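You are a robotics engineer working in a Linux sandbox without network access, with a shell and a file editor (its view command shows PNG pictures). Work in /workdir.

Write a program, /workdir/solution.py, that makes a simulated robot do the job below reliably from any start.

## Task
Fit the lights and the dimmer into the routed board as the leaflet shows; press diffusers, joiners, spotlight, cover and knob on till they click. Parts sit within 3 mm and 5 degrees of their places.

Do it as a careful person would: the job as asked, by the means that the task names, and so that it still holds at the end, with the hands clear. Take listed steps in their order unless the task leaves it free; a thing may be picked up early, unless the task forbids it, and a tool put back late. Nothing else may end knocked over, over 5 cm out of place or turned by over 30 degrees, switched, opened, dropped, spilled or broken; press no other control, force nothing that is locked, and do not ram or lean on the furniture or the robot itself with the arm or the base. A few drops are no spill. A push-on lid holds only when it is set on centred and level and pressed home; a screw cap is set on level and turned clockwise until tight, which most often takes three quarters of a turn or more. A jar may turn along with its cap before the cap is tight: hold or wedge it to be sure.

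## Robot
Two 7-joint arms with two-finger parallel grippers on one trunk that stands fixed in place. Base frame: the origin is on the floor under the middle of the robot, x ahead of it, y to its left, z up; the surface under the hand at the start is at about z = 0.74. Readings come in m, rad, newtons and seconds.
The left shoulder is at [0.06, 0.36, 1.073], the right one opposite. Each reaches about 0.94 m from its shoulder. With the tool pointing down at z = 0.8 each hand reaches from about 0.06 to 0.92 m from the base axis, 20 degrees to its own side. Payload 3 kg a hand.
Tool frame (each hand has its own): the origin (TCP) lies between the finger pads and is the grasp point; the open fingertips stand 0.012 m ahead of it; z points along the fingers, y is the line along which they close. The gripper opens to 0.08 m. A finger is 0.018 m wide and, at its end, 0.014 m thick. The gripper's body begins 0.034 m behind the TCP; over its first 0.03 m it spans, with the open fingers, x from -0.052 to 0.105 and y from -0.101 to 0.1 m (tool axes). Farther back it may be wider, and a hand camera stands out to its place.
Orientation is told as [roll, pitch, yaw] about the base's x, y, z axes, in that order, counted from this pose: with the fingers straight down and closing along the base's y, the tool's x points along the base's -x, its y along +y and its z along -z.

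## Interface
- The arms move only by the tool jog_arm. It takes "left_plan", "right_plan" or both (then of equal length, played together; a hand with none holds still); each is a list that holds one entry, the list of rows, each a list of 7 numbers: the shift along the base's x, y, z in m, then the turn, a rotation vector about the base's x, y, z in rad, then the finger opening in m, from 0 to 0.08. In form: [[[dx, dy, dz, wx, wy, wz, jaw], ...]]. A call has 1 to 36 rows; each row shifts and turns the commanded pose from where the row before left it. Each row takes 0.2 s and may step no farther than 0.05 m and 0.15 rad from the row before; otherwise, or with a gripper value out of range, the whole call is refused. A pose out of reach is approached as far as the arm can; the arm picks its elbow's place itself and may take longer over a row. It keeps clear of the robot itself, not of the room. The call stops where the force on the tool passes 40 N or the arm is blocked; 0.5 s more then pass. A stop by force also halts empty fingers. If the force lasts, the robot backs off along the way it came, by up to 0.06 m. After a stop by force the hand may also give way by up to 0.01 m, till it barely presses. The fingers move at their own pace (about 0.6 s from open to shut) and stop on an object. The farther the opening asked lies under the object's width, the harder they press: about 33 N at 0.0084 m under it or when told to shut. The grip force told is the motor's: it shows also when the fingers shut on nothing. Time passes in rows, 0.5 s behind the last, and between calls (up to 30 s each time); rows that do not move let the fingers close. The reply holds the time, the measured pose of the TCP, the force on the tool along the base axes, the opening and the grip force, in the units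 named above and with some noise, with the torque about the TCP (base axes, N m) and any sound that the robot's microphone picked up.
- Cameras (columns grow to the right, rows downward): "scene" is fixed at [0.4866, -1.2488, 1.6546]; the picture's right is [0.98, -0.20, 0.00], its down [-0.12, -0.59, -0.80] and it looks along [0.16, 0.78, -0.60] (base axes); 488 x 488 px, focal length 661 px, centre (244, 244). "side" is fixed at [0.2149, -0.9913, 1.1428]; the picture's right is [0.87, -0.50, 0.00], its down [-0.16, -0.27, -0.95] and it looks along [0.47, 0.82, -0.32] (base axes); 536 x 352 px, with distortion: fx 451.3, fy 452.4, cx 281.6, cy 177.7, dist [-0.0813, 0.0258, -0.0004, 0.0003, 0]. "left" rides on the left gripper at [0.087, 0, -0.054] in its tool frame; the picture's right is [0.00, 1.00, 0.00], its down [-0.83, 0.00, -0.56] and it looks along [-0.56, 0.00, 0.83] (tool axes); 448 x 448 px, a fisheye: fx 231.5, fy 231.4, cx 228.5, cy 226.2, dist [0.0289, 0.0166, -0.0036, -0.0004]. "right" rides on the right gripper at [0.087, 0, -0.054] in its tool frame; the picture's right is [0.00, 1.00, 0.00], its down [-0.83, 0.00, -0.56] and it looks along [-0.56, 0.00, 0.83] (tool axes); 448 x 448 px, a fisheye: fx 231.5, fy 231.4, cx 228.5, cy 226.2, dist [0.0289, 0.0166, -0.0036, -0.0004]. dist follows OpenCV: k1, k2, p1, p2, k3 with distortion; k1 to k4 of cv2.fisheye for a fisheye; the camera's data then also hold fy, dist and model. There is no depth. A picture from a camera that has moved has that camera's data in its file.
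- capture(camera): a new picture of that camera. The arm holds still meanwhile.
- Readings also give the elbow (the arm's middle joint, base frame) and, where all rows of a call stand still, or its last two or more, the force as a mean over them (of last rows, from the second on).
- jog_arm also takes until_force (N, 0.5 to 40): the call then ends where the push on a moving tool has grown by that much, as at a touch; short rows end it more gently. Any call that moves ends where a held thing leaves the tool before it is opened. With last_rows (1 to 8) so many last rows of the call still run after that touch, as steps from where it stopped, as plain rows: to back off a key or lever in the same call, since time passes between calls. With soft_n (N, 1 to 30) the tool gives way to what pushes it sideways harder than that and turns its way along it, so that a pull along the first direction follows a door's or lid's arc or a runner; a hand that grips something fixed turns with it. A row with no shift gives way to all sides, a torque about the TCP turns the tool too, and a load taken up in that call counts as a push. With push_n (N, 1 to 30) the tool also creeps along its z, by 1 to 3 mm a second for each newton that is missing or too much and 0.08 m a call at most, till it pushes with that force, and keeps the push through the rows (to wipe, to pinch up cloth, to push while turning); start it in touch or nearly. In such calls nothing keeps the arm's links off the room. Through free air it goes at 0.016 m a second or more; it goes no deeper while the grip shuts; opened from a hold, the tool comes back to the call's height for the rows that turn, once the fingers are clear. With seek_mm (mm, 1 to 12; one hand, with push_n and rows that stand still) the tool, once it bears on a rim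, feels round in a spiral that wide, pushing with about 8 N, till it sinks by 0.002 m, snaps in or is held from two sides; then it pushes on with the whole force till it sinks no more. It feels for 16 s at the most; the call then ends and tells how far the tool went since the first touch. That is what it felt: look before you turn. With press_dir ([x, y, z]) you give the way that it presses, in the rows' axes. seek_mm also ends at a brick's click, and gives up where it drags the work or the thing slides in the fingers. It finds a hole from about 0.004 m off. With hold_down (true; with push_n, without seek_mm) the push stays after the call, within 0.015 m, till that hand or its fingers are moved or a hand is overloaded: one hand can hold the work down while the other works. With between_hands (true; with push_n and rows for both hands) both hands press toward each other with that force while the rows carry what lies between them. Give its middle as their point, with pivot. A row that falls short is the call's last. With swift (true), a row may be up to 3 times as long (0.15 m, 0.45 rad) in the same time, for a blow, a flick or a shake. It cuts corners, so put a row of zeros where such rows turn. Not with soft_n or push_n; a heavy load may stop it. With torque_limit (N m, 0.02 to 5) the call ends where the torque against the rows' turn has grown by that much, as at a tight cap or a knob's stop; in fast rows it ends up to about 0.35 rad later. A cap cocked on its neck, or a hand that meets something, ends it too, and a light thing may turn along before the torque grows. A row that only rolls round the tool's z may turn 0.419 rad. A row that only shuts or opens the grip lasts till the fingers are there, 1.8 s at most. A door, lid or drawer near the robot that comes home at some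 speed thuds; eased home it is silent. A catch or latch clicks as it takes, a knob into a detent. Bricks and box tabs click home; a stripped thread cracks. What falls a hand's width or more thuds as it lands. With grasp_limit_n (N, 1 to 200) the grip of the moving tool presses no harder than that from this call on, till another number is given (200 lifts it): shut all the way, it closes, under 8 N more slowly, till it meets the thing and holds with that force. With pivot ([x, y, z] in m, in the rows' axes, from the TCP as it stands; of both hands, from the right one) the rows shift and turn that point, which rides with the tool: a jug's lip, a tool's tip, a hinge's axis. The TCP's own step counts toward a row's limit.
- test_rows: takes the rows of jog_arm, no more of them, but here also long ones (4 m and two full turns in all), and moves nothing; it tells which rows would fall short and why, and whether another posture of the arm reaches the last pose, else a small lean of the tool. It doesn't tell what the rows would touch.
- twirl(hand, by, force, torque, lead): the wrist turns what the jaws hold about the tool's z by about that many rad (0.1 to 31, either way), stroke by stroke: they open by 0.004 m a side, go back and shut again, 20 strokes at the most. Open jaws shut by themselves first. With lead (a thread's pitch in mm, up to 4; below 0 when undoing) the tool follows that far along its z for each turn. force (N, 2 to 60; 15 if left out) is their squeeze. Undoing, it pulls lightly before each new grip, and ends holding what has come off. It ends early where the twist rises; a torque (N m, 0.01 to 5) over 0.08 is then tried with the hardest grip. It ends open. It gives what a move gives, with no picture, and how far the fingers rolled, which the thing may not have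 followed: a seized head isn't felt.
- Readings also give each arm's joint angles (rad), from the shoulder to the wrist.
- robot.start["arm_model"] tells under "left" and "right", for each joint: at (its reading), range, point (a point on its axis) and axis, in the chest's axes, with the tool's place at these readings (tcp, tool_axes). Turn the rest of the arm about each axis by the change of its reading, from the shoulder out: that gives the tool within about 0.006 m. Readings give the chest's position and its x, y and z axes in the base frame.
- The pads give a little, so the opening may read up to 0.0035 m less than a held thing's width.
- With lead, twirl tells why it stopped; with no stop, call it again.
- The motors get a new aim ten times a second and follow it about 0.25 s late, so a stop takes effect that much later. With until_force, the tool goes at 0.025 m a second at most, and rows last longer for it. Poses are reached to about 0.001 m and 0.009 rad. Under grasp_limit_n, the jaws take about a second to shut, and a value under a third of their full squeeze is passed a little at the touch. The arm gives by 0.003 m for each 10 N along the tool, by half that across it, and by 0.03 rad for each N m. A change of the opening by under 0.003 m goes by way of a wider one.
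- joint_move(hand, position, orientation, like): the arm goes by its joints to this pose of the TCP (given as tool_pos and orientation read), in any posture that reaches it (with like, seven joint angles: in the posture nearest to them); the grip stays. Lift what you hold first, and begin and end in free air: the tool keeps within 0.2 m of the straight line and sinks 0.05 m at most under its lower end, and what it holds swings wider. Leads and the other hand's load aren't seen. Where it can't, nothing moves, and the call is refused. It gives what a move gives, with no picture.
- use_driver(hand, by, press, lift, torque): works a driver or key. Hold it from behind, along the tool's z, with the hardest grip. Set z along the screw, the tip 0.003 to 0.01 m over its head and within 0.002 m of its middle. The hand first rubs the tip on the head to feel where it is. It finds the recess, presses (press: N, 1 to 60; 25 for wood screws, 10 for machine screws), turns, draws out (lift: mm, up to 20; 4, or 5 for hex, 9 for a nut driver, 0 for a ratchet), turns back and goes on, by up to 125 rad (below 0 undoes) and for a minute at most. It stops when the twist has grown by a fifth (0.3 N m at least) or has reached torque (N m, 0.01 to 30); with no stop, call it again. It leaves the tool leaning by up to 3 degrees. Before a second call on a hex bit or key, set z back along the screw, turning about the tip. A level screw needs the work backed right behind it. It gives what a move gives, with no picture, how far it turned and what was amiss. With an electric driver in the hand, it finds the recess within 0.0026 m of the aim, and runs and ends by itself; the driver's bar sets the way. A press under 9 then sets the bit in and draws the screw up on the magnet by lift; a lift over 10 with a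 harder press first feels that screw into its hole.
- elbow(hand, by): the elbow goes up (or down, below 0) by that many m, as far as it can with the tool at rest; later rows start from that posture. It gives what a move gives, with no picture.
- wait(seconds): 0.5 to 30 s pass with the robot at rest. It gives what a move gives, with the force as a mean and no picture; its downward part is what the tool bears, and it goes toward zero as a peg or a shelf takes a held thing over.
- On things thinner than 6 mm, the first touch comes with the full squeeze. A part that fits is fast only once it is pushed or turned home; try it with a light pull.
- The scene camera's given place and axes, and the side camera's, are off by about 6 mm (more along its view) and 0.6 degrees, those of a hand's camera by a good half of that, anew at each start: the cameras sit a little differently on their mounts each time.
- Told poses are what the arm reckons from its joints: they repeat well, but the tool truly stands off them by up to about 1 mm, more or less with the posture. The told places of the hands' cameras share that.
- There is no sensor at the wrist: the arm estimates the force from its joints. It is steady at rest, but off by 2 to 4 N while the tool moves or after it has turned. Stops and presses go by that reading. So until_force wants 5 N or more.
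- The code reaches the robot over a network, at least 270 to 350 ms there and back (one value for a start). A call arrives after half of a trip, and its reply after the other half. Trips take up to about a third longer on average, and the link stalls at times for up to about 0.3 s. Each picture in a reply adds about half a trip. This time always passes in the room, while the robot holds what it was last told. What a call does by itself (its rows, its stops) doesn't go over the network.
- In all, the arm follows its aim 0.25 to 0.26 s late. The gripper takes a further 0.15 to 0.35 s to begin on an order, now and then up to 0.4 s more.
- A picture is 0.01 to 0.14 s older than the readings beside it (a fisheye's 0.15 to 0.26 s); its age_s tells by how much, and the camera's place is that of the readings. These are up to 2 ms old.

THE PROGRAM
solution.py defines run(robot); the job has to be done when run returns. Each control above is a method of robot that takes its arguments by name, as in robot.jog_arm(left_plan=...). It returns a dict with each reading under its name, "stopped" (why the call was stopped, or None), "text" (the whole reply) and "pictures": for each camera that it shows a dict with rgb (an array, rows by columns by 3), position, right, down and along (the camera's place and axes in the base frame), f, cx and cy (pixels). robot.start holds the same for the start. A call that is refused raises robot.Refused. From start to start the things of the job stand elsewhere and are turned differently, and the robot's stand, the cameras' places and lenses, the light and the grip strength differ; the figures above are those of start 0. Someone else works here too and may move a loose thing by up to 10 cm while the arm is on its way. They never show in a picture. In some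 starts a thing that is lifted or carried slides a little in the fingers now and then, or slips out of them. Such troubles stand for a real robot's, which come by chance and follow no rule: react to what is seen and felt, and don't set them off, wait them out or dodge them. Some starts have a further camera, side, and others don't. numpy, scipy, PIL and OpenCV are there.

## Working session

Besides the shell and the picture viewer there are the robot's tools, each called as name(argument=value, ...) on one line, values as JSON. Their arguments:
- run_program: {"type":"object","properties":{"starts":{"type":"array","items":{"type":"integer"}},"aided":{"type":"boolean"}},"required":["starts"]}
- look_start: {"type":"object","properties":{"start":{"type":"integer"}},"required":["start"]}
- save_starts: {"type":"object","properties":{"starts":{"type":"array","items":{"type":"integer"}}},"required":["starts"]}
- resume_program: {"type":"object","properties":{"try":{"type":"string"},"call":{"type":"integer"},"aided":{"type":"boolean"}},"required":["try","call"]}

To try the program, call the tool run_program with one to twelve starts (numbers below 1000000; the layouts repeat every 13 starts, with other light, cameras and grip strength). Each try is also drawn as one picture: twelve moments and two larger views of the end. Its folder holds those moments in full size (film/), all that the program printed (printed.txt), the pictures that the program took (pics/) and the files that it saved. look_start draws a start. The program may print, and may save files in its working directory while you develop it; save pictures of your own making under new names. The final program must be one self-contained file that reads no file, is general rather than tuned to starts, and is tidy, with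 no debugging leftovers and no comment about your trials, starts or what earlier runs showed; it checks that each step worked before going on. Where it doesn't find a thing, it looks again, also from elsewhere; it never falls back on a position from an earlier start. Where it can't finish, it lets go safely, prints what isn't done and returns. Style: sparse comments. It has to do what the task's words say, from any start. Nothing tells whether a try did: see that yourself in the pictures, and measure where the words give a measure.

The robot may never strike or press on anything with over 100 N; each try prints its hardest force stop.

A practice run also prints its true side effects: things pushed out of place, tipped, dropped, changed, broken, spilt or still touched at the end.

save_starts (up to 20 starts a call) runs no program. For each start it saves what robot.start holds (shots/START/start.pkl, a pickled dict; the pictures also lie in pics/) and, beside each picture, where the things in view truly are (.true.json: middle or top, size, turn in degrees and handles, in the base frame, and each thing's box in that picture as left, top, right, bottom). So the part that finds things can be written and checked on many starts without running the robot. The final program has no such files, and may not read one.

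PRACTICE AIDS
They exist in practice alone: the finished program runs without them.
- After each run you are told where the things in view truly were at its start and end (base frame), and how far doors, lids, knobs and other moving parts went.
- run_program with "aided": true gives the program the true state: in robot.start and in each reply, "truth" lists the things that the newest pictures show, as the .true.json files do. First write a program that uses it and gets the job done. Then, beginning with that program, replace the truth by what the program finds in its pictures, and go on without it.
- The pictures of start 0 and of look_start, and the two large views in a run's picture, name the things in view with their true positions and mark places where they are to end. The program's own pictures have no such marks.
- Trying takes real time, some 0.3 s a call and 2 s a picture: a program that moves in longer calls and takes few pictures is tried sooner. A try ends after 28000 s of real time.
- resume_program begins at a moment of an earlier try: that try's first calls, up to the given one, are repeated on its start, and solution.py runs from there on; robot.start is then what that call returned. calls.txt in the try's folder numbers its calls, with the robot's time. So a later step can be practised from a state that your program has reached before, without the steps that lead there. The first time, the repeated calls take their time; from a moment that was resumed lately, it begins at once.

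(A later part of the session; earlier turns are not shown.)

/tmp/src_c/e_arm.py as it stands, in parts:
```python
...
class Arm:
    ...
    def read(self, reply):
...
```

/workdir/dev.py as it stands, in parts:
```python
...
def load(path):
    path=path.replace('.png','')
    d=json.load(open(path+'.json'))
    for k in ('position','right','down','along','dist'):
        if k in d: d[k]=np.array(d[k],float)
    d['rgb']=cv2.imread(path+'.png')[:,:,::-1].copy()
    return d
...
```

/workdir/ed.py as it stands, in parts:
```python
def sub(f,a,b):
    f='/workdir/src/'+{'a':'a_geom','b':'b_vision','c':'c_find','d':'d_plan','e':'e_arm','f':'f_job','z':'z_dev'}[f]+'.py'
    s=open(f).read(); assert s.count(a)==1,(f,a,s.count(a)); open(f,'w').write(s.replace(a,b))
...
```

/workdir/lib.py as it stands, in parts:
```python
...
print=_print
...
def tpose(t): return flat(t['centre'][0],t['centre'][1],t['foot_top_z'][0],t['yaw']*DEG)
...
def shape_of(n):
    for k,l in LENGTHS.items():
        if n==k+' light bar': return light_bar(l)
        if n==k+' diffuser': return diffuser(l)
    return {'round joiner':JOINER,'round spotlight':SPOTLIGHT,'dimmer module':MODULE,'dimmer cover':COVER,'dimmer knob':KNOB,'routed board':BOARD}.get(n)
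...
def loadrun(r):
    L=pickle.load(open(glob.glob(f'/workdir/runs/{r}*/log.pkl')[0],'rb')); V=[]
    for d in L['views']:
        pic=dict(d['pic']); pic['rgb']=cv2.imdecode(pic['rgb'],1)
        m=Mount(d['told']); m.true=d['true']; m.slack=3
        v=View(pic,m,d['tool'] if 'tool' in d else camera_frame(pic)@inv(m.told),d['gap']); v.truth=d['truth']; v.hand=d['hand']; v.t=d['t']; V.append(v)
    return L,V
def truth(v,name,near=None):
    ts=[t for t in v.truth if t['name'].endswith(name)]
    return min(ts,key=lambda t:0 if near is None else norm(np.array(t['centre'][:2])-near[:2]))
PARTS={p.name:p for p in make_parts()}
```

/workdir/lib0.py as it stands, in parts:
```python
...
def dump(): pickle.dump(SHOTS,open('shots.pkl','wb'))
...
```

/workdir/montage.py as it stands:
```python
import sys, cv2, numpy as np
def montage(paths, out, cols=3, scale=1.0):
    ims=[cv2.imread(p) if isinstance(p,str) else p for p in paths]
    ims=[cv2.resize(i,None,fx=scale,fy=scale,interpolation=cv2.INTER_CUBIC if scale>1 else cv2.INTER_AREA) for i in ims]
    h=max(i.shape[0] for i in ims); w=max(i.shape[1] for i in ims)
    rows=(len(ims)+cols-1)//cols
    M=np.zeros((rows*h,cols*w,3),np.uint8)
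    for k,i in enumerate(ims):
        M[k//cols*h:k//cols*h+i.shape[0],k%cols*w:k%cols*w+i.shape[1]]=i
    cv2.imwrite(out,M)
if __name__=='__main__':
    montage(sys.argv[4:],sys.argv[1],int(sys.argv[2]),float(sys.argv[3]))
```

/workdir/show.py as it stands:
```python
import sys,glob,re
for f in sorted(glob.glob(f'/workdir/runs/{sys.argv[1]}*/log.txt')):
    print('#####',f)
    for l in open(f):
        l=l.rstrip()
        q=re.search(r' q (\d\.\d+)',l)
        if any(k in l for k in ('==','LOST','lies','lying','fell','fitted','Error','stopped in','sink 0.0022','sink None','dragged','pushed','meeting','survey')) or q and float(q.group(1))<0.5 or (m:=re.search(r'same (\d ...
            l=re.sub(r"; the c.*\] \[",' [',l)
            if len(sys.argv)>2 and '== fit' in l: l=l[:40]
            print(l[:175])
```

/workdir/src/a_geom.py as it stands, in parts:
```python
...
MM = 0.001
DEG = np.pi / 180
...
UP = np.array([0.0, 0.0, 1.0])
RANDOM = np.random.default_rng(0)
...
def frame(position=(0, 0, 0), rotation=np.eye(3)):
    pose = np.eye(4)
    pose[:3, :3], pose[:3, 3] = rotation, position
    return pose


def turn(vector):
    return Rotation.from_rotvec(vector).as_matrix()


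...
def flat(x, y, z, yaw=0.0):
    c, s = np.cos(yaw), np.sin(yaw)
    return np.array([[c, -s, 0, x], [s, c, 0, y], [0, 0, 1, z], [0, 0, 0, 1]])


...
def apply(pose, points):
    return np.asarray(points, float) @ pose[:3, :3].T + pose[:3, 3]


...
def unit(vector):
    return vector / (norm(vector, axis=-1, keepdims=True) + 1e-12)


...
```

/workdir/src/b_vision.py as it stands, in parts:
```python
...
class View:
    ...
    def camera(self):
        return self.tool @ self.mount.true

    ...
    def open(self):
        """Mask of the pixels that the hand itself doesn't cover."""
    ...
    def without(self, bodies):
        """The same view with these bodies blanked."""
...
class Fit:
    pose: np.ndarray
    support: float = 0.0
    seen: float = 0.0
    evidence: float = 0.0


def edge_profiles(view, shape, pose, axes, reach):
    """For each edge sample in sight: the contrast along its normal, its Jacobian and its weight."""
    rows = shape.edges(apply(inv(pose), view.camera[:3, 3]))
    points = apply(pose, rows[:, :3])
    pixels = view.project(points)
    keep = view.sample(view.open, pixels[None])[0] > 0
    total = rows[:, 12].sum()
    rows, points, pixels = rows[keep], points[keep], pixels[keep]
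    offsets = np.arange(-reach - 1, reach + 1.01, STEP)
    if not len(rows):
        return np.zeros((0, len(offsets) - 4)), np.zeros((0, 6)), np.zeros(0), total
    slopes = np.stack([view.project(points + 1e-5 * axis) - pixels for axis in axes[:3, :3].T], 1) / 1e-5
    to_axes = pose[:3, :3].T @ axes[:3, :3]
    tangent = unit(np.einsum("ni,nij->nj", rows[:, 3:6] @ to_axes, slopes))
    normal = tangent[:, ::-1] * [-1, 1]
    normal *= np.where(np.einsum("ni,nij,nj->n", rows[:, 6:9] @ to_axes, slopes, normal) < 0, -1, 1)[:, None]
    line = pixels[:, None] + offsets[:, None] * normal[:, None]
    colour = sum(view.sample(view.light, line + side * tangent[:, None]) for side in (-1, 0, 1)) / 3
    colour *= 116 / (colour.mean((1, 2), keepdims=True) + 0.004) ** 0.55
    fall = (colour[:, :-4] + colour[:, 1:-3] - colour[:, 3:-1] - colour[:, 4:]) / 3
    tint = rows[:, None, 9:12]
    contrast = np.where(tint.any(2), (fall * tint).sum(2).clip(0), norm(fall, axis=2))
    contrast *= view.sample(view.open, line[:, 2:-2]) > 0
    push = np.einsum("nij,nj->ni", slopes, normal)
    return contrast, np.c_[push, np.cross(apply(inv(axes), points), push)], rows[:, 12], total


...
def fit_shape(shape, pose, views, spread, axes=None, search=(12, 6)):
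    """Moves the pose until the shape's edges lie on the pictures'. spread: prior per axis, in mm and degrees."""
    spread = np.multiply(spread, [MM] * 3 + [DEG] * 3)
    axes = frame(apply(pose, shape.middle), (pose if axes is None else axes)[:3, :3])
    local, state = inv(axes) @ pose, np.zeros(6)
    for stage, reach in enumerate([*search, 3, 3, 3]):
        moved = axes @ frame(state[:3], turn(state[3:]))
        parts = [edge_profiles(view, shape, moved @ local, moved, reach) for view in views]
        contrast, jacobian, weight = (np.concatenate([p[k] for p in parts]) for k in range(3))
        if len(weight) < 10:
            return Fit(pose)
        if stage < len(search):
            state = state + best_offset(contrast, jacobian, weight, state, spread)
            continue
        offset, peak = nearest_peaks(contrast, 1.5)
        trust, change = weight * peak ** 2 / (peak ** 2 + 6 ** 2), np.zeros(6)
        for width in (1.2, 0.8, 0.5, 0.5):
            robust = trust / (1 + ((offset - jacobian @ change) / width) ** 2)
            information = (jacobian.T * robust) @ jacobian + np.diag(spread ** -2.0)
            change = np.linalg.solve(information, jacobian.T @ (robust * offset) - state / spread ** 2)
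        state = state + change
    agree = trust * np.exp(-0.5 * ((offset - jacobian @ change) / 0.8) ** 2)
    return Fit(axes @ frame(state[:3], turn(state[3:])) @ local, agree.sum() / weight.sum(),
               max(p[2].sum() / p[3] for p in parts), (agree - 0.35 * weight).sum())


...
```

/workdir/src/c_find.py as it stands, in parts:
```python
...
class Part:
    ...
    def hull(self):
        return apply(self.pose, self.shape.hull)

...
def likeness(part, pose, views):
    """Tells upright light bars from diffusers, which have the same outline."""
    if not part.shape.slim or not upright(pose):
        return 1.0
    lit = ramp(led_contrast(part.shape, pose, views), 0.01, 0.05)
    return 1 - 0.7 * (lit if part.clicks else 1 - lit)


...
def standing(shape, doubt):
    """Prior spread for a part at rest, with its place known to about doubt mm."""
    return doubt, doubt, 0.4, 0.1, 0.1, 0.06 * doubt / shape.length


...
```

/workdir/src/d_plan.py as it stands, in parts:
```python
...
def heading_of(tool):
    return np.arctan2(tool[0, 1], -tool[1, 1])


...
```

```bash
cd /workdir && grep -h "sink.*gap 0.000" runs/019*/log.txt runs/020*/log.txt runs/01[5-8]*/log.txt | sed 's/.*sink/sink/' | awk '{$1=$1};1' | sed 's/\[ /[/g' | awk '{print $2,$6,$11}' | sort -k2 -n | awk '{printf "%s | ", $0} END {print ""}'; echo; python show.py 020_start46 s | head -60; python show.py 020_start47 s | head -40
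```

```text
0.0012 1.8 Fz | 0.0012 1.9 3.3 | 0.0012 2.2 3.2 | 0.0012 2.2 4.7 | 0.0012 2.2 Fz | 0.0012 2.2 Fz | 0.0012 2.3 5.7 | 0.0012 2.3 5.8 | 0.0012 2.3 Fz | 0.0012 2.3 Fz | 0.0012 2.4 4.0 | 0.0012 2.4 6.2 | 0.0012 2.4 Fz | 0.0012 2.4 Fz | 0.0012 2.4 Fz | 0.0012 2.4 Fz | 0.0012 2.4 Fz | 0.0012 2.4 Fz | 0.0012 2.5 3.3 | 0.0012 2.5 3.5 | 0.0012 2.5 5.4 | 0.0012 2.5 5.5 | 0.0012 2.5 7.9 | 0.0012 2.5 Fz | 0.0012 2.5 Fz | 0.0012 2.5 Fz | 0.0012 2.5 Fz | 0.0012 2.5 Fz | 0.0012 2.5 Fz | 0.0012 2.6 3.2 | 0.0012 2.6 4.7 | 0.0012 2.6 5.4 | 0.0012 2.6 Fz | 0.0012 2.6 Fz | 0.0012 2.7 Fz | 0.0012 2.7 Fz | 0.0012 2.8 5.2 | 0.0012 2.8 Fz | 0.0012 2.8 Fz | 0.0012 2.8 Fz | 0.0012 2.9 Fz | 0.0012 3.1 7.6 | 

##### /workdir/runs/020_start46/log.txt
  67.0 survey []
  67.0 == set down joiner R c4.2 lean 20 (0.620 -0.149 h-90)>(0.658 -0.263 h-103) strain 0.00 0.00
  95.6 == set down long diffuser R c4.9 lean 20 (0.620 0.014 h-90)>(0.602 -0.487 h-88) strain 0.00 0.00
 112.8   v18 hand same 0.43 [-0.1 -0.1 -0.1  0.   0.3 -0.1] slid 0.89 [-1.1 -0.  -0.8  0.   4.7  0. ] truth d [0.3 0.2 0.5] tilt 6/1
 118.2 == pull board R c0.0 lean 10 (0.696 -0.040 h-88)>(0.566 -0.040 h-88) strain 0.00 0.00
 136.6 == fit long light bar L c2.6 lean
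 176.6 == fit medium light bar L c3.3 le
 182.9   v26 confirm medium diffuser q 0.00 seen 0.00 at [0.7912, 0.2586, 0.7399] yaw 6.6 truth d [0.2 0.6 0.2] tilt 0/0
 212.7 == fit short light bar L c2.3 lea
 229.1   v32 hand same 0.59 [-0.3 -0.   0.1  0.   0.2 -0. ] slid 0.65 [-1.7 -0.1 -1.5  0.   2.3 -0. ] truth d [ 0.5  0.7 -0.2] tilt 0/1
 247.0 == fit long diffuser R c2.2 lean 
 263.0   v35 gripped long diffuser q 0.43 seen 0.56 at [0.6004, -0.4873, 0.7401] yaw 93.8 truth d [ -2.5  -0.3 -11.6] tilt 7/0
 269.7   v36 hand same 0.46 [-0.1  0.   0.1  0.   0.1  0.1] slid 0.53 [-0.8  0.3  3.6 -0.   1.5  0.1] truth d [ -1.8   0.1 -11.2] tilt 7/0
 320.9   v40 lying long diffuser sup 0.80 ev 222 at [0.81, -0.238, 0.746] levels [0.74] truth d [ 0.2  0.4 -0.6] tilt 0/0
 329.1 == fit long diffuser R c2.4 lean 
 359.8 == fit medium diffuser L c2.1 lea
 394.8 == fit short diffuser L c2.1 lean
 422.4 == fit joiner R c2.8 lean 10 (0.6
 460.1 == fit joiner R c2.5 lean 10 (0.6
 465.9   v58 confirm joiner q 0.03 seen 1.00 at [0.6182, -0.3222, 0.7401] yaw 0.0 truth d [16.2 64.8  0.1] tilt 0/0
 501.0   v60 lying joiner sup 0.73 ev 105 at [0.602, -0.387, 0.751] levels [0.74] truth d [-0.4  0.2  0.3] tilt 0/0
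 501.0 == fit joiner R c2.4 lean 10 (0.6
 530.0 == fit joiner R c2.0 lean 20 (0.6
 556.0 == fit spotlight R c2.1 lean 20 (
 585.0 == fit dimmer module R c2.0 lean 
 622.7 == fit dimmer cover R c2.2 lean 2
 652.6 == fit dimmer knob R c2.0 lean 20
 703.0     pushed off [ 1.1  0.4  0.   0.2 -0.1  0.2] Fz 3.2 [-6.6 -1.3  3.2] gap 0.0796
all parts fitted
##### /workdir/runs/020_start47/log.txt
  64.5 survey []
  64.5 == pull board R c0.0 lean 10 (0.662 -0.046 h-94)>(0.577 -0.046 h-94) strain 0.00 0.00
  89.2 == fit long light bar L c2.4 lean
 107.2   v15 gripped long light bar q 0.38 seen 0.60 at [0.7926, 0.1516, 0.7399] yaw 1.6 truth d [62.6  1.6 -0.1] tilt 0/0
 112.1   v16 hand same 0.33 [-0.1 -0.2 -0.   0.   0.1 -0.2] slid 0.39 [-2.2 -0.3 -2.8  0.   2.7 -0.2] truth d [ 4.5 62.9 -0.5] tilt 0/0
 119.9   v18 hand same 0.31 [ 0.  -0.1 -0.1  0.   0.  -0. ] slid 0.33 [-0.9 -0.2 -1.3  0.   0.8 -0. ] truth d [-62.5   5.2  -0.2] tilt 0/0
 148.5   v20 lying long light bar sup 0.77 ev 295 at [0.753, 0.278, 0.748] levels [0.74] truth d [-0.3  0.1 -0.3] tilt 0/0
 154.7 == fit long light bar L c2.2 lean
 189.9 == drag medium light bar L c7.1 lean 40 (0.932 0.304 h11)>(0.819 0.379 h11) strain 0.78 0.81
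 211.7     dragged off [ 0.3  0.  -2.9 -0.1 -0.6  0. ] Fz 6.0 [2.2 1.1 5.3] gap 0.0000
 244.6   v31 lying medium light bar sup 0.74 ev 174 at [0.815, 0.379, 0.748] levels [0.74] truth d [-0.   0.  -0.1] tilt 0/0
 244.6 == fit medium light bar L c2.3 le
 275.5 == fit short light bar L c2.2 lea
 305.8     sink 0.0022 off [ 0.4  0.2 -0.5 -0.1  0.1 -0.2] Fz 0.3 [ 0.  -0.7  0.6] gap 0.0173
 317.0 == fit long diffuser L c2.3 lean 
 342.5 == fit medium diffuser L c2.1 lea
 368.4 == fit short diffuser L c2.3 lean
 397.6 == fit joiner R c2.4 lean 10 (0.6
 430.8 == fit joiner R c2.4 lean 10 (0.7
 460.3 == drag joiner R c6.3 lean 40 (0.912 -0.463 h-52)>(0.864 -0.427 h-52) strain 0.92 0.00
 478.7     dragged off [ 0.9  0.7 -0.2  0.2 -0.6 -0.1] Fz 4.7 [ 2.3 -2.4  8.2] gap 0.0000
 507.9   v60 lying joiner sup 0.34 ev -2 at [0.761, -0.263, 0.751] levels [0.76, 0.74, 0.778] truth d [166.7 -90.  -14.1] tilt 0/118
 530.5   v65 lying joiner sup 0.64 ev 65 at [0.865, -0.428, 0.751] levels [0.74] truth d [-0.4 -0.   0.3] tilt 0/0
 530.5 == fit joiner R c2.1 lean 20 (0.8
 558.2 == fit spotlight R c2.0 lean 20 (
 585.3     sink 0.0022 off [-0.3 -0.   0.7  0.3  0.5  0. ] Fz -1.5 [-0.2  2.8 -1.5] gap 0.0520
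 591.6 == fit dimmer module R c2.2 lean 
 625.7 == fit dimmer cover R c2.1 lean 1
 654.3 == fit dimmer knob R c2.0 lean 20
 671.2   v84 hand same 0.87 [ 0.1 -0.   0.1  0.  -0.1  0. ] slid 0.93 [ 0.9  0.   0.8  0.  -1.   0. ] truth d [ 0.6 -0.1 -0.5] tilt 0/0
 697.4     pushed off [ 1.6 -1.2  0.5  0.1 -0.1  0.1] Fz 1.1 [-8.1  0.1  1.1] gap 0.0800
all parts fitted
```

```bash
cd /workdir && cat lib.py; sed -n 1,32p runs/020_start46/log.txt | cut -c1-200; sed -n 1,22p runs/020_start47/log.txt | cut -c1-200; ls v | head; ls runs/020_start46
```

```text
import glob,pickle,time
exec(''.join(open(f).read() for f in sorted(glob.glob('/workdir/src/*.py'))))
print=_print
np.set_printoptions(suppress=True,precision=2,linewidth=200)
from montage import montage
NOM=frame([0.087,0,-0.054],np.array([[0,1,0],[-0.8267,0,-0.5627],[-0.5627,0,0.8267]]).T); NOM[:3,:3]=turn(rotvec(NOM[:3,:3]))
def tpose(t): return flat(t['centre'][0],t['centre'][1],t['foot_top_z'][0],t['yaw']*DEG)
def alltruth(S):
    T={}
    for c in S:
        for t in c['truth'] or []: T.setdefault((t['name'],round(t['centre'][0],2),round(t['centre'][1],2)) if 'joiner' in t['name'] else t['name'],t)
    return list(T.values())
def shape_of(n):
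    for k,l in LENGTHS.items():
        if n==k+' light bar': return light_bar(l)
        if n==k+' diffuser': return diffuser(l)
    return {'round joiner':JOINER,'round spotlight':SPOTLIGHT,'dimmer module':MODULE,'dimmer cover':COVER,'dimmer knob':KNOB,'routed board':BOARD}.get(n)
def overlay(v,shape,pose,k=3,size=None,bodies=()):
    rows=shape.edges(apply(inv(pose),v.camera[:3,3])); p=v.project(apply(pose,rows[:,:3])); m=v.without(bodies).open
    im=v.rgb[:,:,::-1].copy(); im[m==0]*=0.8
    im=cv2.resize(im.astype(np.uint8),None,fx=k,fy=k,interpolation=cv2.INTER_CUBIC)
    for q in p: cv2.circle(im,tuple(((q+.5)*k-.5).round().astype(int).tolist()),1,(0,0,255),-1)
    if size:
        c=((v.project(apply(pose,shape.middle))+.5)*k).clip(0,448*k)
        im=cv2.getRectSubPix(im,(size,size),(float(c[0]),float(c[1])))
    return im
def survey(s):
    S=pickle.load(open(glob.glob(f'/workdir/runs/00[89]_start{s}/shots.pkl')[0],'rb'))
    M={h:Mount(NOM) for h in('left','right')}
    V={h:[View(c,M[h],frame(c['tool'],c['R']),c['gap']) for c in S if c['hand']==h] for h in M}
    return S,M,V,alltruth(S)
def loadrun(r):
    L=pickle.load(open(glob.glob(f'/workdir/runs/{r}*/log.pkl')[0],'rb')); V=[]
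    for d in L['views']:
        pic=dict(d['pic']); pic['rgb']=cv2.imdecode(pic['rgb'],1)
        m=Mount(d['told']); m.true=d['true']; m.slack=3
        v=View(pic,m,d['tool'] if 'tool' in d else camera_frame(pic)@inv(m.told),d['gap']); v.truth=d['truth']; v.hand=d['hand']; v.t=d['t']; V.append(v)
    return L,V
def truth(v,name,near=None):
    ts=[t for t in v.truth if t['name'].endswith(name)]
    return min(ts,key=lambda t:0 if near is None else norm(np.array(t['centre'][:2])-near[:2]))
PARTS={p.name:p for p in make_parts()}
long light bar 0.7; long diffuser 0.87; medium light bar 0.76; medium diffuser 0.92; short light bar 0.77; short diffuser 0.73; spotlight 0.92; dimmer cover 0.54; dimmer module 0.77; joiner 0.8; joine
  67.0 survey []
board [ 0.78 -0.04] to [ 0.65 -0.04]
  67.0 == set down joiner R c4.2 lean 20 (0.620 -0.149 h-90)>(0.658 -0.263 h-103) strain 0.00 0.00
  81.7   v12 confirm joiner q 0.76 seen 1.00 at [0.6202, -0.1482, 0.7404] yaw -0.0 truth d [0.2 0.8 0.4] tilt 0/0
  87.1   v13 gripped joiner q 0.73 seen 0.68 at [0.62, -0.1483, 0.7403] yaw -0.0 truth d [-0.   0.7  0.3] tilt 0/0
  91.3   v14 hand same 0.71 [ 0.  -0.  -0.   0.  -0.1 -0. ] slid 0.72 [-0.  -0.  -0.2  0.  -0.4 -0. ] truth d [-0.4  0.7 -0.4] tilt 0/0
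  95.6   v15 confirm joiner q 0.75 seen 1.00 at [0.658, -0.2631, 0.74] yaw -12.5 truth d [-0.   0.9  0. ] tilt 0/0
  95.6 == set down long diffuser R c4.9 lean 20 (0.620 0.014 h-90)>(0.602 -0.487 h-88) strain 0.00 0.00
 100.8   v16 confirm long diffuser q 0.91 seen 0.85 at [0.62, 0.0141, 0.74] yaw 90.2 truth d [0.  0.1 0.3] tilt 0/0
 105.6   v17 gripped long diffuser q 0.87 seen 0.54 at [0.6201, 0.014, 0.7399] yaw 90.2 truth d [ 0.1 -0.   0.2] tilt 0/0
 112.8   v18 hand same 0.43 [-0.1 -0.1 -0.1  0.   0.3 -0.1] slid 0.89 [-1.1 -0.  -0.8  0.   4.7  0. ] truth d [0.3 0.2 0.5] tilt 6/1
 118.2   v19 confirm long diffuser q 0.69 seen 1.00 at [0.6021, -0.4872, 0.74] yaw 93.3 truth d [ -0.9  -0.2 -11.7] tilt 7/0
 118.2 == pull board R c0.0 lean 10 (0.696 -0.040 h-88)>(0.566 -0.040 h-88) strain 0.00 0.00
 125.2   v20 board board q 0.92 seen 0.48 at [0.778, -0.0373, 0.7401] yaw -87.8 truth d [-0.  -0.3  0.1] tilt 0/0
rim gap 0.0569 0.057
 134.3     pulled off [-0.3  0.3 -0.5  0.6  0.3  0.3] Fz -0.2 [ 0.3 -2.2 -0.2] gap 0.0569
 136.6   v21 board board q 0.89 seen 0.50 at [0.6479, -0.0381, 0.7402] yaw -88.0 truth d [-0.2 -0.1  0.2] tilt 0/0
 136.6 == fit long light bar L c2.6 lean 0 (0.721 0.189 h176)>(0.718 -0.036 h92) strain 0.00 0.33
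 148.9   v22 confirm long light bar q 0.81 seen 1.00 at [0.7206, 0.19, 0.7396] yaw 176.4 truth d [-0.4 -0.  -0.4] tilt 0/0
 153.9   v23 gripped long light bar q 0.74 seen 0.72 at [0.7208, 0.1899, 0.7396] yaw 176.3 truth d [-0.3 -0.1 -0.4] tilt 0/1
 158.9   v24 hand same 0.63 [-0.  -0.  -0.1 -0.   0.1 -0. ] slid 0.64 [-0.  -0.  -0.1 -0.   0.1 -0. ] truth d [ 0.4 -0.3 -0.4] tilt 0/0
 158.9   v24 board board q 0.91 seen 0.26 at [0.6484, -0.0376, 0.7402] yaw -88.0 truth d [0.4 0.4 0.2] tilt 0/0
 160.8     over off [ 1.1  0.1 17.9 -0.1  0.4 -0.1] Fz 0.0 [-2.8 -0.5 -1.8] gap 0.0175
 162.1     over off [-0.4 -0.4 14.8 -0.1 -0.3  0.3] Fz 0.0 [0.4 0.4 0.4] gap 0.0175
 163.4     over off [ 0.3 -0.  12.5  0.3  0.1 -0.2] Fz 0.0 [ 0.9 -0.5 -0.3] gap 0.0175
 165.2     sink 0.0012 off [-0.6  0.3 -0.5 -0.1 -0.1 -0.1] Fz 0.1 [ 1.5 -0.6 -0.2] gap 0.0175
 173.0     sink 0.0012 off [-0.2 -1.   2.5  0.   0.  -0. ] Fz 2.6 [-4.2  0.   4.4] gap 0.0000
 176.6   v25 board board q 0.93 seen 0.43 at [0.6484, -0.0376, 0.7402] yaw -88.0 truth d [0.4 0.4 0.2] tilt 0/0
 176.6   seat long light bar q 0.67 [ 0.5 -0.2 -0.3  0.  -0.  -0.1] truth d [ 0.2  0.4 -0.1] tilt 0/0
 176.6 == fit medium light bar L c3.3 lean 30 (0.912 0.297 h34)>(0.653 -0.163 h2) strain 0.99 0.00
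 182.9   v26 confirm medium light bar q 0.80 seen 1.00 at [0.911, 0.2967, 0.7399] yaw 33.6 truth d [-0.  -0.3 -0.1] tilt 0/0
long light bar 0.79; long diffuser 0.87; medium light bar 0.85; medium diffuser 0.76; short light bar 0.79; short diffuser 0.7; spotlight 0.93; dimmer cover 0.77; dimmer module 0.76; joiner 0.81; join
  64.5 survey []
board [ 0.76 -0.05] to [ 0.67 -0.05]
  64.5 == pull board R c0.0 lean 10 (0.662 -0.046 h-94)>(0.577 -0.046 h-94) strain 0.00 0.00
  79.5   v12 board board q 0.93 seen 0.54 at [0.7564, -0.0521, 0.7402] yaw 86.3 truth d [ 0.3 -0.2  0.2] tilt 0/0
rim gap 0.0305 0.0302
  87.1     pulled off [-0.1  0.3 -0.5  0.4  0.2 -0.1] Fz 1.2 [ 3.  -1.4  1.2] gap 0.0305
  89.2   v13 board board q 0.93 seen 0.55 at [0.6714, -0.0518, 0.7402] yaw 86.2 truth d [-0.6  0.2  0.2] tilt 0/0
  89.2 == fit long light bar L c2.4 lean 20 (0.788 0.159 h2)>(0.602 -0.047 h86) strain 0.00 0.00
 102.3   v14 confirm long light bar q 0.55 seen 0.92 at [0.7927, 0.1524, 0.7398] yaw 1.7 truth d [62.7  1.4 -0.2] tilt 0/0
 107.2   v15 gripped long light bar q 0.38 seen 0.60 at [0.7926, 0.1516, 0.7399] yaw 1.6 truth d [62.6  1.6 -0.1] tilt 0/0
 112.1   v16 hand same 0.33 [-0.1 -0.2 -0.   0.   0.1 -0.2] slid 0.39 [-2.2 -0.3 -2.8  0.   2.7 -0.2] truth d [ 4.5 62.9 -0.5] tilt 0/0
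 112.1   v16 board board q 0.92 seen 0.31 at [0.6714, -0.0518, 0.7399] yaw 86.2 truth d [-0.6  0.1 -0.1] tilt 0/0
 114.1   v17 board board q 0.95 seen 0.46 at [0.6714, -0.0515, 0.74] yaw 86.2 truth d [-0.6  0.5  0. ] tilt 0/0
 119.9   v18 hand same 0.31 [ 0.  -0.1 -0.1  0.   0.  -0. ] slid 0.33 [-0.9 -0.2 -1.3  0.   0.8 -0. ] truth d [-62.5   5.2  -0.2] tilt 0/0
 127.0   v19 confirm short light bar q 0.81 seen 1.00 at [0.6696, 0.4028, 0.74] yaw 13.8 truth d [-0.4  0.8 -0. ] tilt 0/0
 127.0   v19 confirm long diffuser q 0.74 seen 0.79 at [0.7595, 0.2175, 0.7403] yaw 6.2 truth d [-0.5  0.5  0.6] tilt 0/0
 127.0   v19 confirm medium diffuser q 0.85 seen 1.00 at [0.7308, 0.337, 0.7402] yaw 5.2 truth d [-0.2  0.   0.5] tilt 0/0
 127.0   v19 confirm short diffuser q 0.79 seen 1.00 at [0.6301, 0.3443, 0.7402] yaw 172.9 truth d [0.1 0.3 0.5] tilt 0/0
 127.0      blob long light bar [0.752, 0.278] sup 0.85 ev 85 True
 127.0      blob long light bar [0.57, 0.358] sup 0.50 ev 9 True
 127.0      blob long light bar [0.64, 0.27] sup 0.36 ev 0 True
a.png
b.png
lay.png
sv.png
calls.txt
film
film.png
log.pkl
log.txt
pics
printed.txt
solution.py
```

```bash
cd /workdir && cat > /tmp/a.py <<'E'
from lib import *
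L,V=loadrun('020_start46')
ims=[cv2.resize(V[k].rgb[:,:,::-1].astype(np.uint8),None,fx=1.6,fy=1.6) for k in (18,19)]
cv2.imwrite('v/a.png',np.hstack(ims))
for t in V[19].truth: print(t['name'],t['centre'],t.get('size'),t.get('yaw'))
E
python /tmp/a.py 2>&1 || PYTHONPATH=/workdir python /tmp/a.py
```

```text
routed board [0.778, -0.037, 0.752] [0.34, 0.22, 0.024] -88.0
long light bar [0.721, 0.19, 0.748] [0.21, 0.018, 0.016] -4.0
medium light bar [0.911, 0.297, 0.748] [0.102, 0.018, 0.016] 34.0
short light bar [0.637, 0.308, 0.748] [0.066, 0.018, 0.016] 107.0
dimmer module [0.769, -0.405, 0.759] [0.044, 0.044, 0.038] 135.0
long diffuser [0.603, -0.487, 0.76] [0.21, 0.018, 0.016] 93.0
medium diffuser [0.791, 0.258, 0.748] [0.102, 0.018, 0.016] -173.0
short diffuser [0.781, 0.336, 0.748] [0.066, 0.018, 0.016] 11.0
round joiner [0.659, -0.439, 0.751] [0.03, 0.03, 0.022] -180.0
round joiner [0.658, -0.264, 0.751] [0.03, 0.03, 0.022] -20.0
round joiner [0.602, -0.387, 0.751] [0.03, 0.03, 0.022] -102.0
round spotlight [0.844, -0.31, 0.751] [0.054, 0.054, 0.022] -136.0
dimmer cover [0.719, -0.326, 0.747] [0.053, 0.053, 0.015] 104.0
dimmer knob [0.85, -0.432, 0.749] [0.028, 0.028, 0.018] -94.0
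black plug [0.658, -0.645, 0.747] [0.014, 0.014, 0.05] 90.0
yellow plug [0.704, -0.655, 0.747] [0.014, 0.014, 0.05] 90.0
```

View /workdir/v/a.png

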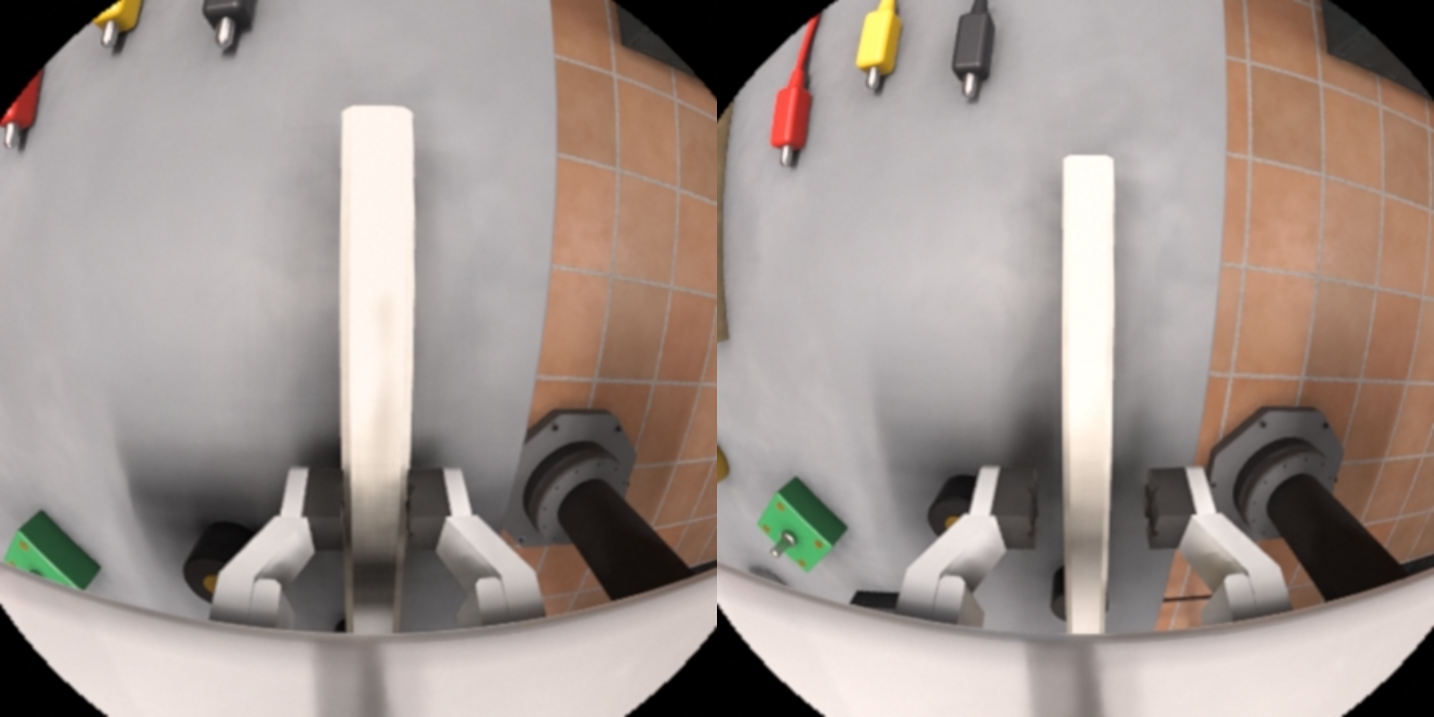

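```bash
cd /workdir && cp -r src /tmp/src_d && cat ed.py && python - <<'E'
from ed import *
sub('b','''    evidence: float = 0.0

''','''    evidence: float = 0.0
    ends: float = 1.0

''')
sub('b','''"""For each edge sample in sight: the contrast along its normal, its Jacobian and its weight."""''','''"""For each edge sample in sight: the contrast along its normal, its Jacobian and the sample itself."""''')
sub('b','np.zeros((0, 6)), np.zeros(0), total','np.zeros((0, 6)), rows, total')
sub('b','push)], rows[:, 12], total','push)], rows, total')
sub('b','''        contrast, jacobian, weight = (np.concatenate([p[k] for p in parts]) for k in range(3))
''','''        contrast, jacobian, rows = (np.concatenate([p[k] for p in parts]) for k in range(3))
        weight = rows[:, 12]
''')
sub('b','''    return Fit(axes @ frame(state[:3], turn(state[3:])) @ local, agree.sum() / weight.sum(),
               max(p[2].sum() / p[3] for p in parts), (agree - 0.35 * weight).sum())''','''    ends = [side * rows[:, 0] > shape.length / 2 - MM for side in (-1, 1)]
    return Fit(axes @ frame(state[:3], turn(state[3:])) @ local, agree.sum() / weight.sum(),
               max(p[2][:, 12].sum() / p[3] for p in parts), (agree - 0.35 * weight).sum(),
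               min((agree[end].sum() / weight[end].sum() for end in ends if weight[end].sum() > 5), default=1.0))''')
E
cat > t16.py <<'E'
from lib import *
import re
out=[]
for r in sys.argv[1:]:
    L,V=loadrun(r)
    txt=open(glob.glob(f'/workdir/runs/{r}*/log.txt')[0]).read()
    idx=sorted({int(m) for m in re.findall(r'v(\d+) confirm',txt)})
    for k in idx:
        v=V[k]
        T=[t for t in v.truth if shape_of(t['name']) is not None and 'board' not in t['name']]
        P_=[(t,PARTS[t['name'].replace('round ','')]) for t in T]
        for t,p in P_:
            if t['tilt']>0 or t['foot_top_z'][0]>0.742: continue
            pose=tpose(t); d=norm(pose[:3,3]-v.camera[:3,3])
            if d>0.33: continue
            vv=[v.without([apply(tpose(u),s.hull) for u,q in P_ if u is not t for s in q.shape.solids])]
            for sh in [0]+([RANDOM.choice([-1,1])*RANDOM.choice([25,37.5,50,62.5])] if p.shape.slim else [-40]):
                f=fit_shape(p.shape,pose@flat(sh*MM+RANDOM.normal()*0.0006,RANDOM.normal()*0.0006,0),vv,standing(p.shape,3),np.eye(4))
                el=np.arcsin(unit(v.camera[:3,3]-pose[:3,3])[2])/DEG
                out.append((r,k,p.name,sh,d,el,f.seen,f.support,likeness(p,f.pose,vv),f.ends,norm(f.pose[:2,3]-pose[:2,3])*1e3))
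pickle.dump(out,open('/tmp/t16_%s.pkl'%sys.argv[1],'wb'))
E
(python t16.py 020_start39 020_start41 020_start42 020_start44 019_start43 & python t16.py 020_start46 020_start47 019_start45 019_start40; wait)
cat > /tmp/b.py <<'E'
import pickle,glob,numpy as np
np.set_printoptions(precision=2,suppress=True,linewidth=200)
O=[o for f in glob.glob('/tmp/t16_*.pkl') for o in pickle.load(open(f,'rb'))]
for n in dict.fromkeys(o[2] for o in O):
    for sh in (0,1):
        A=np.array([o[4:] for o in O if o[2]==n and bool(o[3])==sh and o[6]>0.6])
        if not len(A): continue
        q=A[:,3]*A[:,4]
        print('%-18s'%n,'shift' if sh else 'true ',len(A),'q',np.percentile(q,[0,5,25,50,95,100]),'ends',np.percentile(A[:,5],[0,5,25,50,95,100]),'err',np.percentile(A[:,6],[50,95,100]) if not sh else '')
for o in O:
    if o[3]==0 and o[6]>0.6 and (o[7]*o[8]<0.45 or o[9]<0.3 and ('bar' in o[2] or 'diff' in o[2])): print(o[:3],np.array(o[4:]))
E
python /tmp/b.py
```

```text
def sub(f,a,b):
    f='/workdir/src/'+{'a':'a_geom','b':'b_vision','c':'c_find','d':'d_plan','e':'e_arm','f':'f_job','z':'z_dev'}[f]+'.py'
    s=open(f).read(); assert s.count(a)==1,(f,a,s.count(a)); open(f,'w').write(s.replace(a,b))
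def between(f,a,b,new):
    f='/workdir/src/'+{'a':'a_geom','b':'b_vision','c':'c_find','d':'d_plan','e':'e_arm','f':'f_job','z':'z_dev'}[f]+'.py'
    s=open(f).read(); assert s.count(a)==1,(f,a,s.count(a)); i=s.index(a); j=s.index(b,i+1) if b else len(s); open(f,'w').write(s[:i]+new+s[j:])
dimmer module      true  53 q [0.56 0.65 0.72 0.77 0.88 0.9 ] ends [0.3  0.48 0.57 0.78 0.89 0.91] err [0.61 1.3  2.52]
dimmer module      shift 47 q [0.14 0.14 0.18 0.2  0.3  0.35] ends [0.01 0.02 0.04 0.07 0.44 0.81] err 
long diffuser      true  30 q [0.69 0.73 0.86 0.91 0.96 0.97] ends [0.58 0.61 0.77 0.83 1.   1.  ] err [0.8  1.79 3.95]
long diffuser      shift 28 q [0.6  0.62 0.67 0.74 0.89 0.91] ends [0.01 0.02 0.13 0.32 1.   1.  ] err 
joiner             true  103 q [0.02 0.43 0.68 0.75 0.87 0.91] ends [0.27 0.48 0.71 0.94 1.   1.  ] err [0.68 1.65 2.14]
joiner             shift 97 q [0.01 0.04 0.06 0.08 0.18 0.24] ends [0.02 0.03 0.17 0.38 1.   1.  ] err 
spotlight          true  43 q [0.43 0.56 0.73 0.83 0.91 0.99] ends [1. 1. 1. 1. 1. 1.] err [0.99 2.14 4.94]
spotlight          shift 36 q [0.06 0.07 0.09 0.11 0.23 0.31] ends [1. 1. 1. 1. 1. 1.] err 
dimmer cover       true  52 q [0.56 0.64 0.77 0.85 0.93 0.95] ends [0.31 0.38 0.74 0.82 0.94 0.97] err [0.58 1.13 1.81]
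dimmer cover       shift 55 q [0.12 0.14 0.18 0.22 0.33 0.36] ends [0.01 0.02 0.03 0.06 0.17 0.22] err 
dimmer knob        true  43 q [0.64 0.68 0.75 0.8  0.95 0.99] ends [0.27 0.41 0.69 1.   1.   1.  ] err [0.62 1.36 1.83]
dimmer knob        shift 42 q [0.02 0.05 0.07 0.11 0.21 0.25] ends [0.01 0.04 1.   1.   1.   1.  ] err 
long light bar     true  15 q [0.72 0.74 0.77 0.81 0.84 0.85] ends [0.41 0.48 0.66 0.92 1.   1.  ] err [0.38 1.23 1.92]
long light bar     shift 13 q [0.47 0.51 0.58 0.64 0.75 0.76] ends [0.07 0.07 0.08 0.12 1.   1.  ] err 
medium light bar   true  22 q [0.17 0.24 0.74 0.8  0.89 0.9 ] ends [0.54 0.62 0.8  0.91 1.   1.  ] err [0.8  2.6  2.81]
medium light bar   shift 21 q [0.09 0.09 0.12 0.43 0.63 0.76] ends [0.02 0.05 0.12 0.25 0.7  1.  ] err 
short light bar    true  26 q [0.71 0.75 0.79 0.81 0.88 0.92] ends [0.59 0.62 0.73 0.83 0.99 1.  ] err [0.79 1.52 1.59]
short light bar    shift 27 q [0.04 0.05 0.07 0.1  0.42 0.53] ends [0.02 0.03 0.07 0.21 0.9  1.  ] err 
medium diffuser    true  29 q [0.64 0.71 0.82 0.86 0.95 0.97] ends [0.34 0.64 0.72 0.78 0.95 1.  ] err [0.43 1.67 3.23]
medium diffuser    shift 27 q [0.25 0.36 0.44 0.49 0.67 0.71] ends [0.01 0.02 0.06 0.15 0.54 1.  ] err 
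short diffuser     true  41 q [0.63 0.79 0.84 0.87 0.94 0.95] ends [0.53 0.61 0.73 0.79 0.89 1.  ] err [0.53 1.32 1.73]
short diffuser     shift 39 q [0.13 0.18 0.3  0.37 0.55 0.71] ends [0.02 0.04 0.08 0.18 0.44 1.  ] err 
('020_start46', 15, 'joiner') [ 0.16 64.59  1.    0.02  1.    1.    1.31]
('020_start41', 45, 'joiner') [ 0.17 79.36  1.    0.42  1.    1.    1.13]
('020_start42', 22, 'medium light bar') [ 0.26 24.77  1.    0.57  0.3   0.76  2.81]
('020_start44', 19, 'spotlight') [ 0.25 34.91  0.75  0.43  1.    1.    4.94]
('020_start44', 22, 'medium light bar') [ 0.25 25.08  0.6   0.73  0.3   0.66  2.63]
('020_start44', 49, 'joiner') [ 0.13 77.29  1.    0.34  1.    1.    1.83]
('020_start44', 50, 'joiner') [ 0.22 89.19  1.    0.41  1.    1.    0.48]
('020_start44', 59, 'joiner') [ 0.22 82.33  1.    0.42  1.    1.    0.42]
('020_start44', 64, 'joiner') [ 0.14 77.42  1.    0.36  1.    1.    0.53]
```

```bash
cd /workdir && python - <<'E'
from ed import *
sub('b','if weight[end].sum() > 5)','if weight[end].sum() > 3)')
E
cat t15.py; cat > t17.py <<'E'
from lib import *
out=[]
for r in sys.argv[1:]:
    L,V=loadrun(r)
    for k,name,hold in L['hand']:
        v=V[k]; p=PARTS[name]
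        if not p.shape.slim: continue
        axes=flat(0,0,0,heading_of(v.tool))
        def two(pose):
            same = fit_shape(p.shape, pose, [v], (0.6, 0.15, 0.4, 0.1, 0.5, 0.15), axes, (3,))
            slid = fit_shape(p.shape, pose, [v], (4, 0.3, 4, 0.1, 6, 0.2), axes, (20, 8, 4))
            return same,slid
        s0,s1=two(v.tool@hold); base=(s1 if s1.support>s0.support+.05 else s0)
        t=truth(v,name); d=(apply(base.pose,UP*p.shape.hull[:,2].max()/2)-t['centre'])
        if norm(d)>0.002: continue
        for sh in (0,3,-3,6,-6,30,-30):
            a,b=two(base.pose@flat(sh*MM,0,0))
            e=lambda f:(inv(base.pose)@f.pose)[0,3]*1e3
            out.append((r,k,name,sh,a.support,a.ends,e(a),b.support,b.ends,e(b)))
pickle.dump(out,open('/tmp/t17_%s.pkl'%sys.argv[1],'wb'))
E
(python t17.py 020_start39 020_start41 020_start42 020_start44 019_start43 & python t17.py 020_start46 020_start47 019_start45 019_start40; wait)
cat > /tmp/b.py <<'E'
import pickle,glob,numpy as np
np.set_printoptions(precision=2,suppress=True,linewidth=220)
O=[o for f in glob.glob('/tmp/t17_*.pkl') for o in pickle.load(open(f,'rb'))]
for n in dict.fromkeys(o[2] for o in O):
    for sh in (0,3,6,30):
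        A=np.array([o[4:] for o in O if o[2]==n and abs(o[3])==sh])
        old=A[:,3]>A[:,0]+.05; new=old|(A[:,4]>A[:,1]+.25)
        pc=lambda x:np.percentile(x,[0,50,90,100])
        print('%-17s'%n,sh,len(A),'same ends',pc(A[:,1]),'slid ends',pc(A[:,4]),'old err',pc(abs(np.where(old,A[:,5],A[:,2])))[1:],'new err',pc(abs(np.where(new,A[:,5],A[:,2])))[1:])
E
python /tmp/b.py
```

```text
from lib import *
import sys,os
def records():
    f='/tmp/hand.pkl'; R=pickle.load(open(f,'rb')) if os.path.exists(f) else {}
    for d in sorted(glob.glob('/workdir/runs/0*/log.pkl')):
        r=d.split('/')[-2]
        if r in R or int(r[:3])<14: continue
        L,V=loadrun(r); R[r]=[(i,n,h,V[i]) for i,n,h in L['hand'] if V[i].truth and any(t['name'].endswith(n) for t in V[i].truth) and V[i].gap<.06]
    pickle.dump(R,open(f,'wb')); return [(r,*x) for r in R for x in R[r]]
def evaluate(key,mk=None,verbose=False,fn=None):
    E=[]
    for r,i,n,h,v in RECS:
        if key not in n: continue
        sh=PARTS[n].shape if mk is None else mk(PARTS[n].shape.length/MM)
        pose=v.tool@h; axes=flat(0,0,0,heading_of(v.tool))
        if tilt_of(pose)>15*DEG: continue
        same=fit_shape(sh,pose,[v],(0.6,0.15,0.4,0.1,0.5,0.15),axes,(3,)); slid=fit_shape(sh,pose,[v],(4,0.3,4,0.1,6,0.2),axes,(20,8,4))
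        t=truth(v,n,pose[:3,3]); H=sh.hull[:,2].max()
        err=lambda p:np.r_[(apply(p,UP*H/2)-t['centre'])@axes[:3,:3]*1e3,tilt_of(p)/DEG-t['tilt']]
        use=slid.support>same.support+.05
        E.append(np.r_[err(pose),err(slid.pose),err((slid if use else same).pose),same.support,slid.support])
        if verbose: print(r,i,n[:6],'tilt',t['tilt'],E[-1][:4].round(1),E[-1][4:8].round(1),'%.2f %.2f'%(same.support,slid.support),'SLID'*int(use))
    E=np.array(E); print(key,len(E),'slid mean',E[:,4:8].mean(0),'sd',E[:,4:8].std(0),'| used mean',E[:,8:12].mean(0),'sd',E[:,8:12].std(0),'max',abs(E[:,8:12]).max(0),'sup',E[:,12:].mean(0))
RECS=records()
if __name__=='__main__':
    evaluate('diffuser',verbose=True)
    for k in ('bar','joiner','spot','module','cover','knob'): evaluate(k)
def clean(): RECS[:]=[x for x in RECS if not (x[0]=='014_start30' and (x[1] in (16,17,48,52,69,70,71) or 86<x[1]<93)) and not (x[0],x[1]) in [('018_start40',46),('019_start40',37),('019_start43',42),('019_start43',62),('019_start43',62)]]
long diffuser     0 14 same ends [0.64 0.73 0.84 0.85] slid ends [0.64 0.77 0.84 0.86] old err [0.02 0.05 0.07] new err [0.02 0.05 0.07]
long diffuser     3 28 same ends [0.05 0.23 0.43 1.  ] slid ends [0.11 0.77 0.84 1.  ] old err [0.09 2.93 3.32] new err [0.08 1.45 3.32]
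long diffuser     6 28 same ends [0.02 0.24 0.48 1.  ] slid ends [0.07 0.73 0.84 1.  ] old err [0.18 6.03 6.19] new err [0.16 6.   6.19]
long diffuser     30 28 same ends [0.   0.16 1.   1.  ] slid ends [0.   0.22 1.   1.  ] old err [30.   30.03 30.22] new err [30.   30.04 30.28]
long light bar    0 9 same ends [0.81 0.94 0.96 1.  ] slid ends [0.8  0.94 0.96 1.  ] old err [0.   0.01 0.01] new err [0.   0.01 0.01]
long light bar    3 18 same ends [0.06 0.65 1.   1.  ] slid ends [0.79 0.94 0.97 1.  ] old err [0.01 0.03 0.05] new err [0.01 0.03 0.05]
long light bar    6 18 same ends [0.13 0.37 1.   1.  ] slid ends [0.48 0.94 1.   1.  ] old err [ 0.01  1.82 12.28] new err [ 0.01  1.82 12.28]
long light bar    30 18 same ends [0.02 0.22 1.   1.  ] slid ends [0.07 0.21 1.   1.  ] old err [25.3  27.05 37.16] new err [25.3  27.05 37.16]
medium light bar  0 9 same ends [0.67 0.85 0.98 1.  ] slid ends [0.63 0.96 0.98 0.99] old err [0.07 0.13 0.15] new err [0.07 0.13 0.15]
medium light bar  3 18 same ends [0.09 0.51 0.73 0.89] slid ends [0.63 0.96 0.98 0.99] old err [0.49 0.79 0.84] new err [0.49 0.79 0.84]
medium light bar  6 18 same ends [0.02 0.22 0.37 0.41] slid ends [0.61 0.95 0.98 0.99] old err [0.47 0.87 5.46] new err [0.47 0.87 5.46]
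medium light bar  30 18 same ends [0.03 0.16 0.25 0.36] slid ends [0.05 0.19 0.28 0.4 ] old err [25.4  31.27 37.01] new err [25.4  31.27 37.01]
medium diffuser   0 11 same ends [0.74 0.97 0.99 0.99] slid ends [0.74 0.97 0.99 0.99] old err [0.01 0.03 0.04] new err [0.01 0.03 0.04]
medium diffuser   3 22 same ends [0.01 0.25 0.89 0.98] slid ends [0.59 0.97 0.99 0.99] old err [0.16 1.27 3.32] new err [0.15 1.14 3.32]
medium diffuser   6 22 same ends [0.01 0.13 0.53 0.66] slid ends [0.44 0.97 0.99 0.99] old err [0.22 3.8  6.54] new err [0.21 3.24 3.86]
medium diffuser   30 22 same ends [0.01 0.16 0.26 0.34] slid ends [0.07 0.27 0.35 0.39] old err [29.92 30.67 35.57] new err [29.88 30.67 35.57]
short diffuser    0 11 same ends [0.59 0.71 0.81 0.81] slid ends [0.59 0.75 0.81 0.81] old err [0.01 0.05 0.05] new err [0.01 0.05 0.05]
short diffuser    3 22 same ends [0.03 0.24 0.36 0.47] slid ends [0.52 0.69 0.81 0.83] old err [0.24 3.22 4.55] new err [0.24 3.22 4.55]
short diffuser    6 22 same ends [0.05 0.21 0.38 0.47] slid ends [0.45 0.61 0.79 0.81] old err [0.36 4.77 6.8 ] new err [0.36 4.7  6.06]
short diffuser    30 22 same ends [0.02 0.18 0.47 0.78] slid ends [0.01 0.45 0.64 0.7 ] old err [30.02 34.57 37.29] new err [30.06 37.04 37.75]
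short light bar   0 13 same ends [0.42 0.75 0.83 0.9 ] slid ends [0.5  0.75 0.82 0.89] old err [0.06 0.1  0.16] new err [0.06 0.1  0.16]
short light bar   3 26 same ends [0.   0.25 0.48 0.74] slid ends [0.49 0.75 0.83 0.9 ] old err [0.68 1.33 1.5 ] new err [0.68 1.33 1.5 ]
short light bar   6 26 same ends [0.   0.24 0.4  0.42] slid ends [0.49 0.75 0.83 0.9 ] old err [0.61 1.22 1.61] new err [0.61 1.22 1.61]
short light bar   30 26 same ends [0.02 0.12 0.3  0.45] slid ends [0.05 0.33 0.52 0.92] old err [29.98 37.07 37.63] new err [29.93 37.07 37.63]
```

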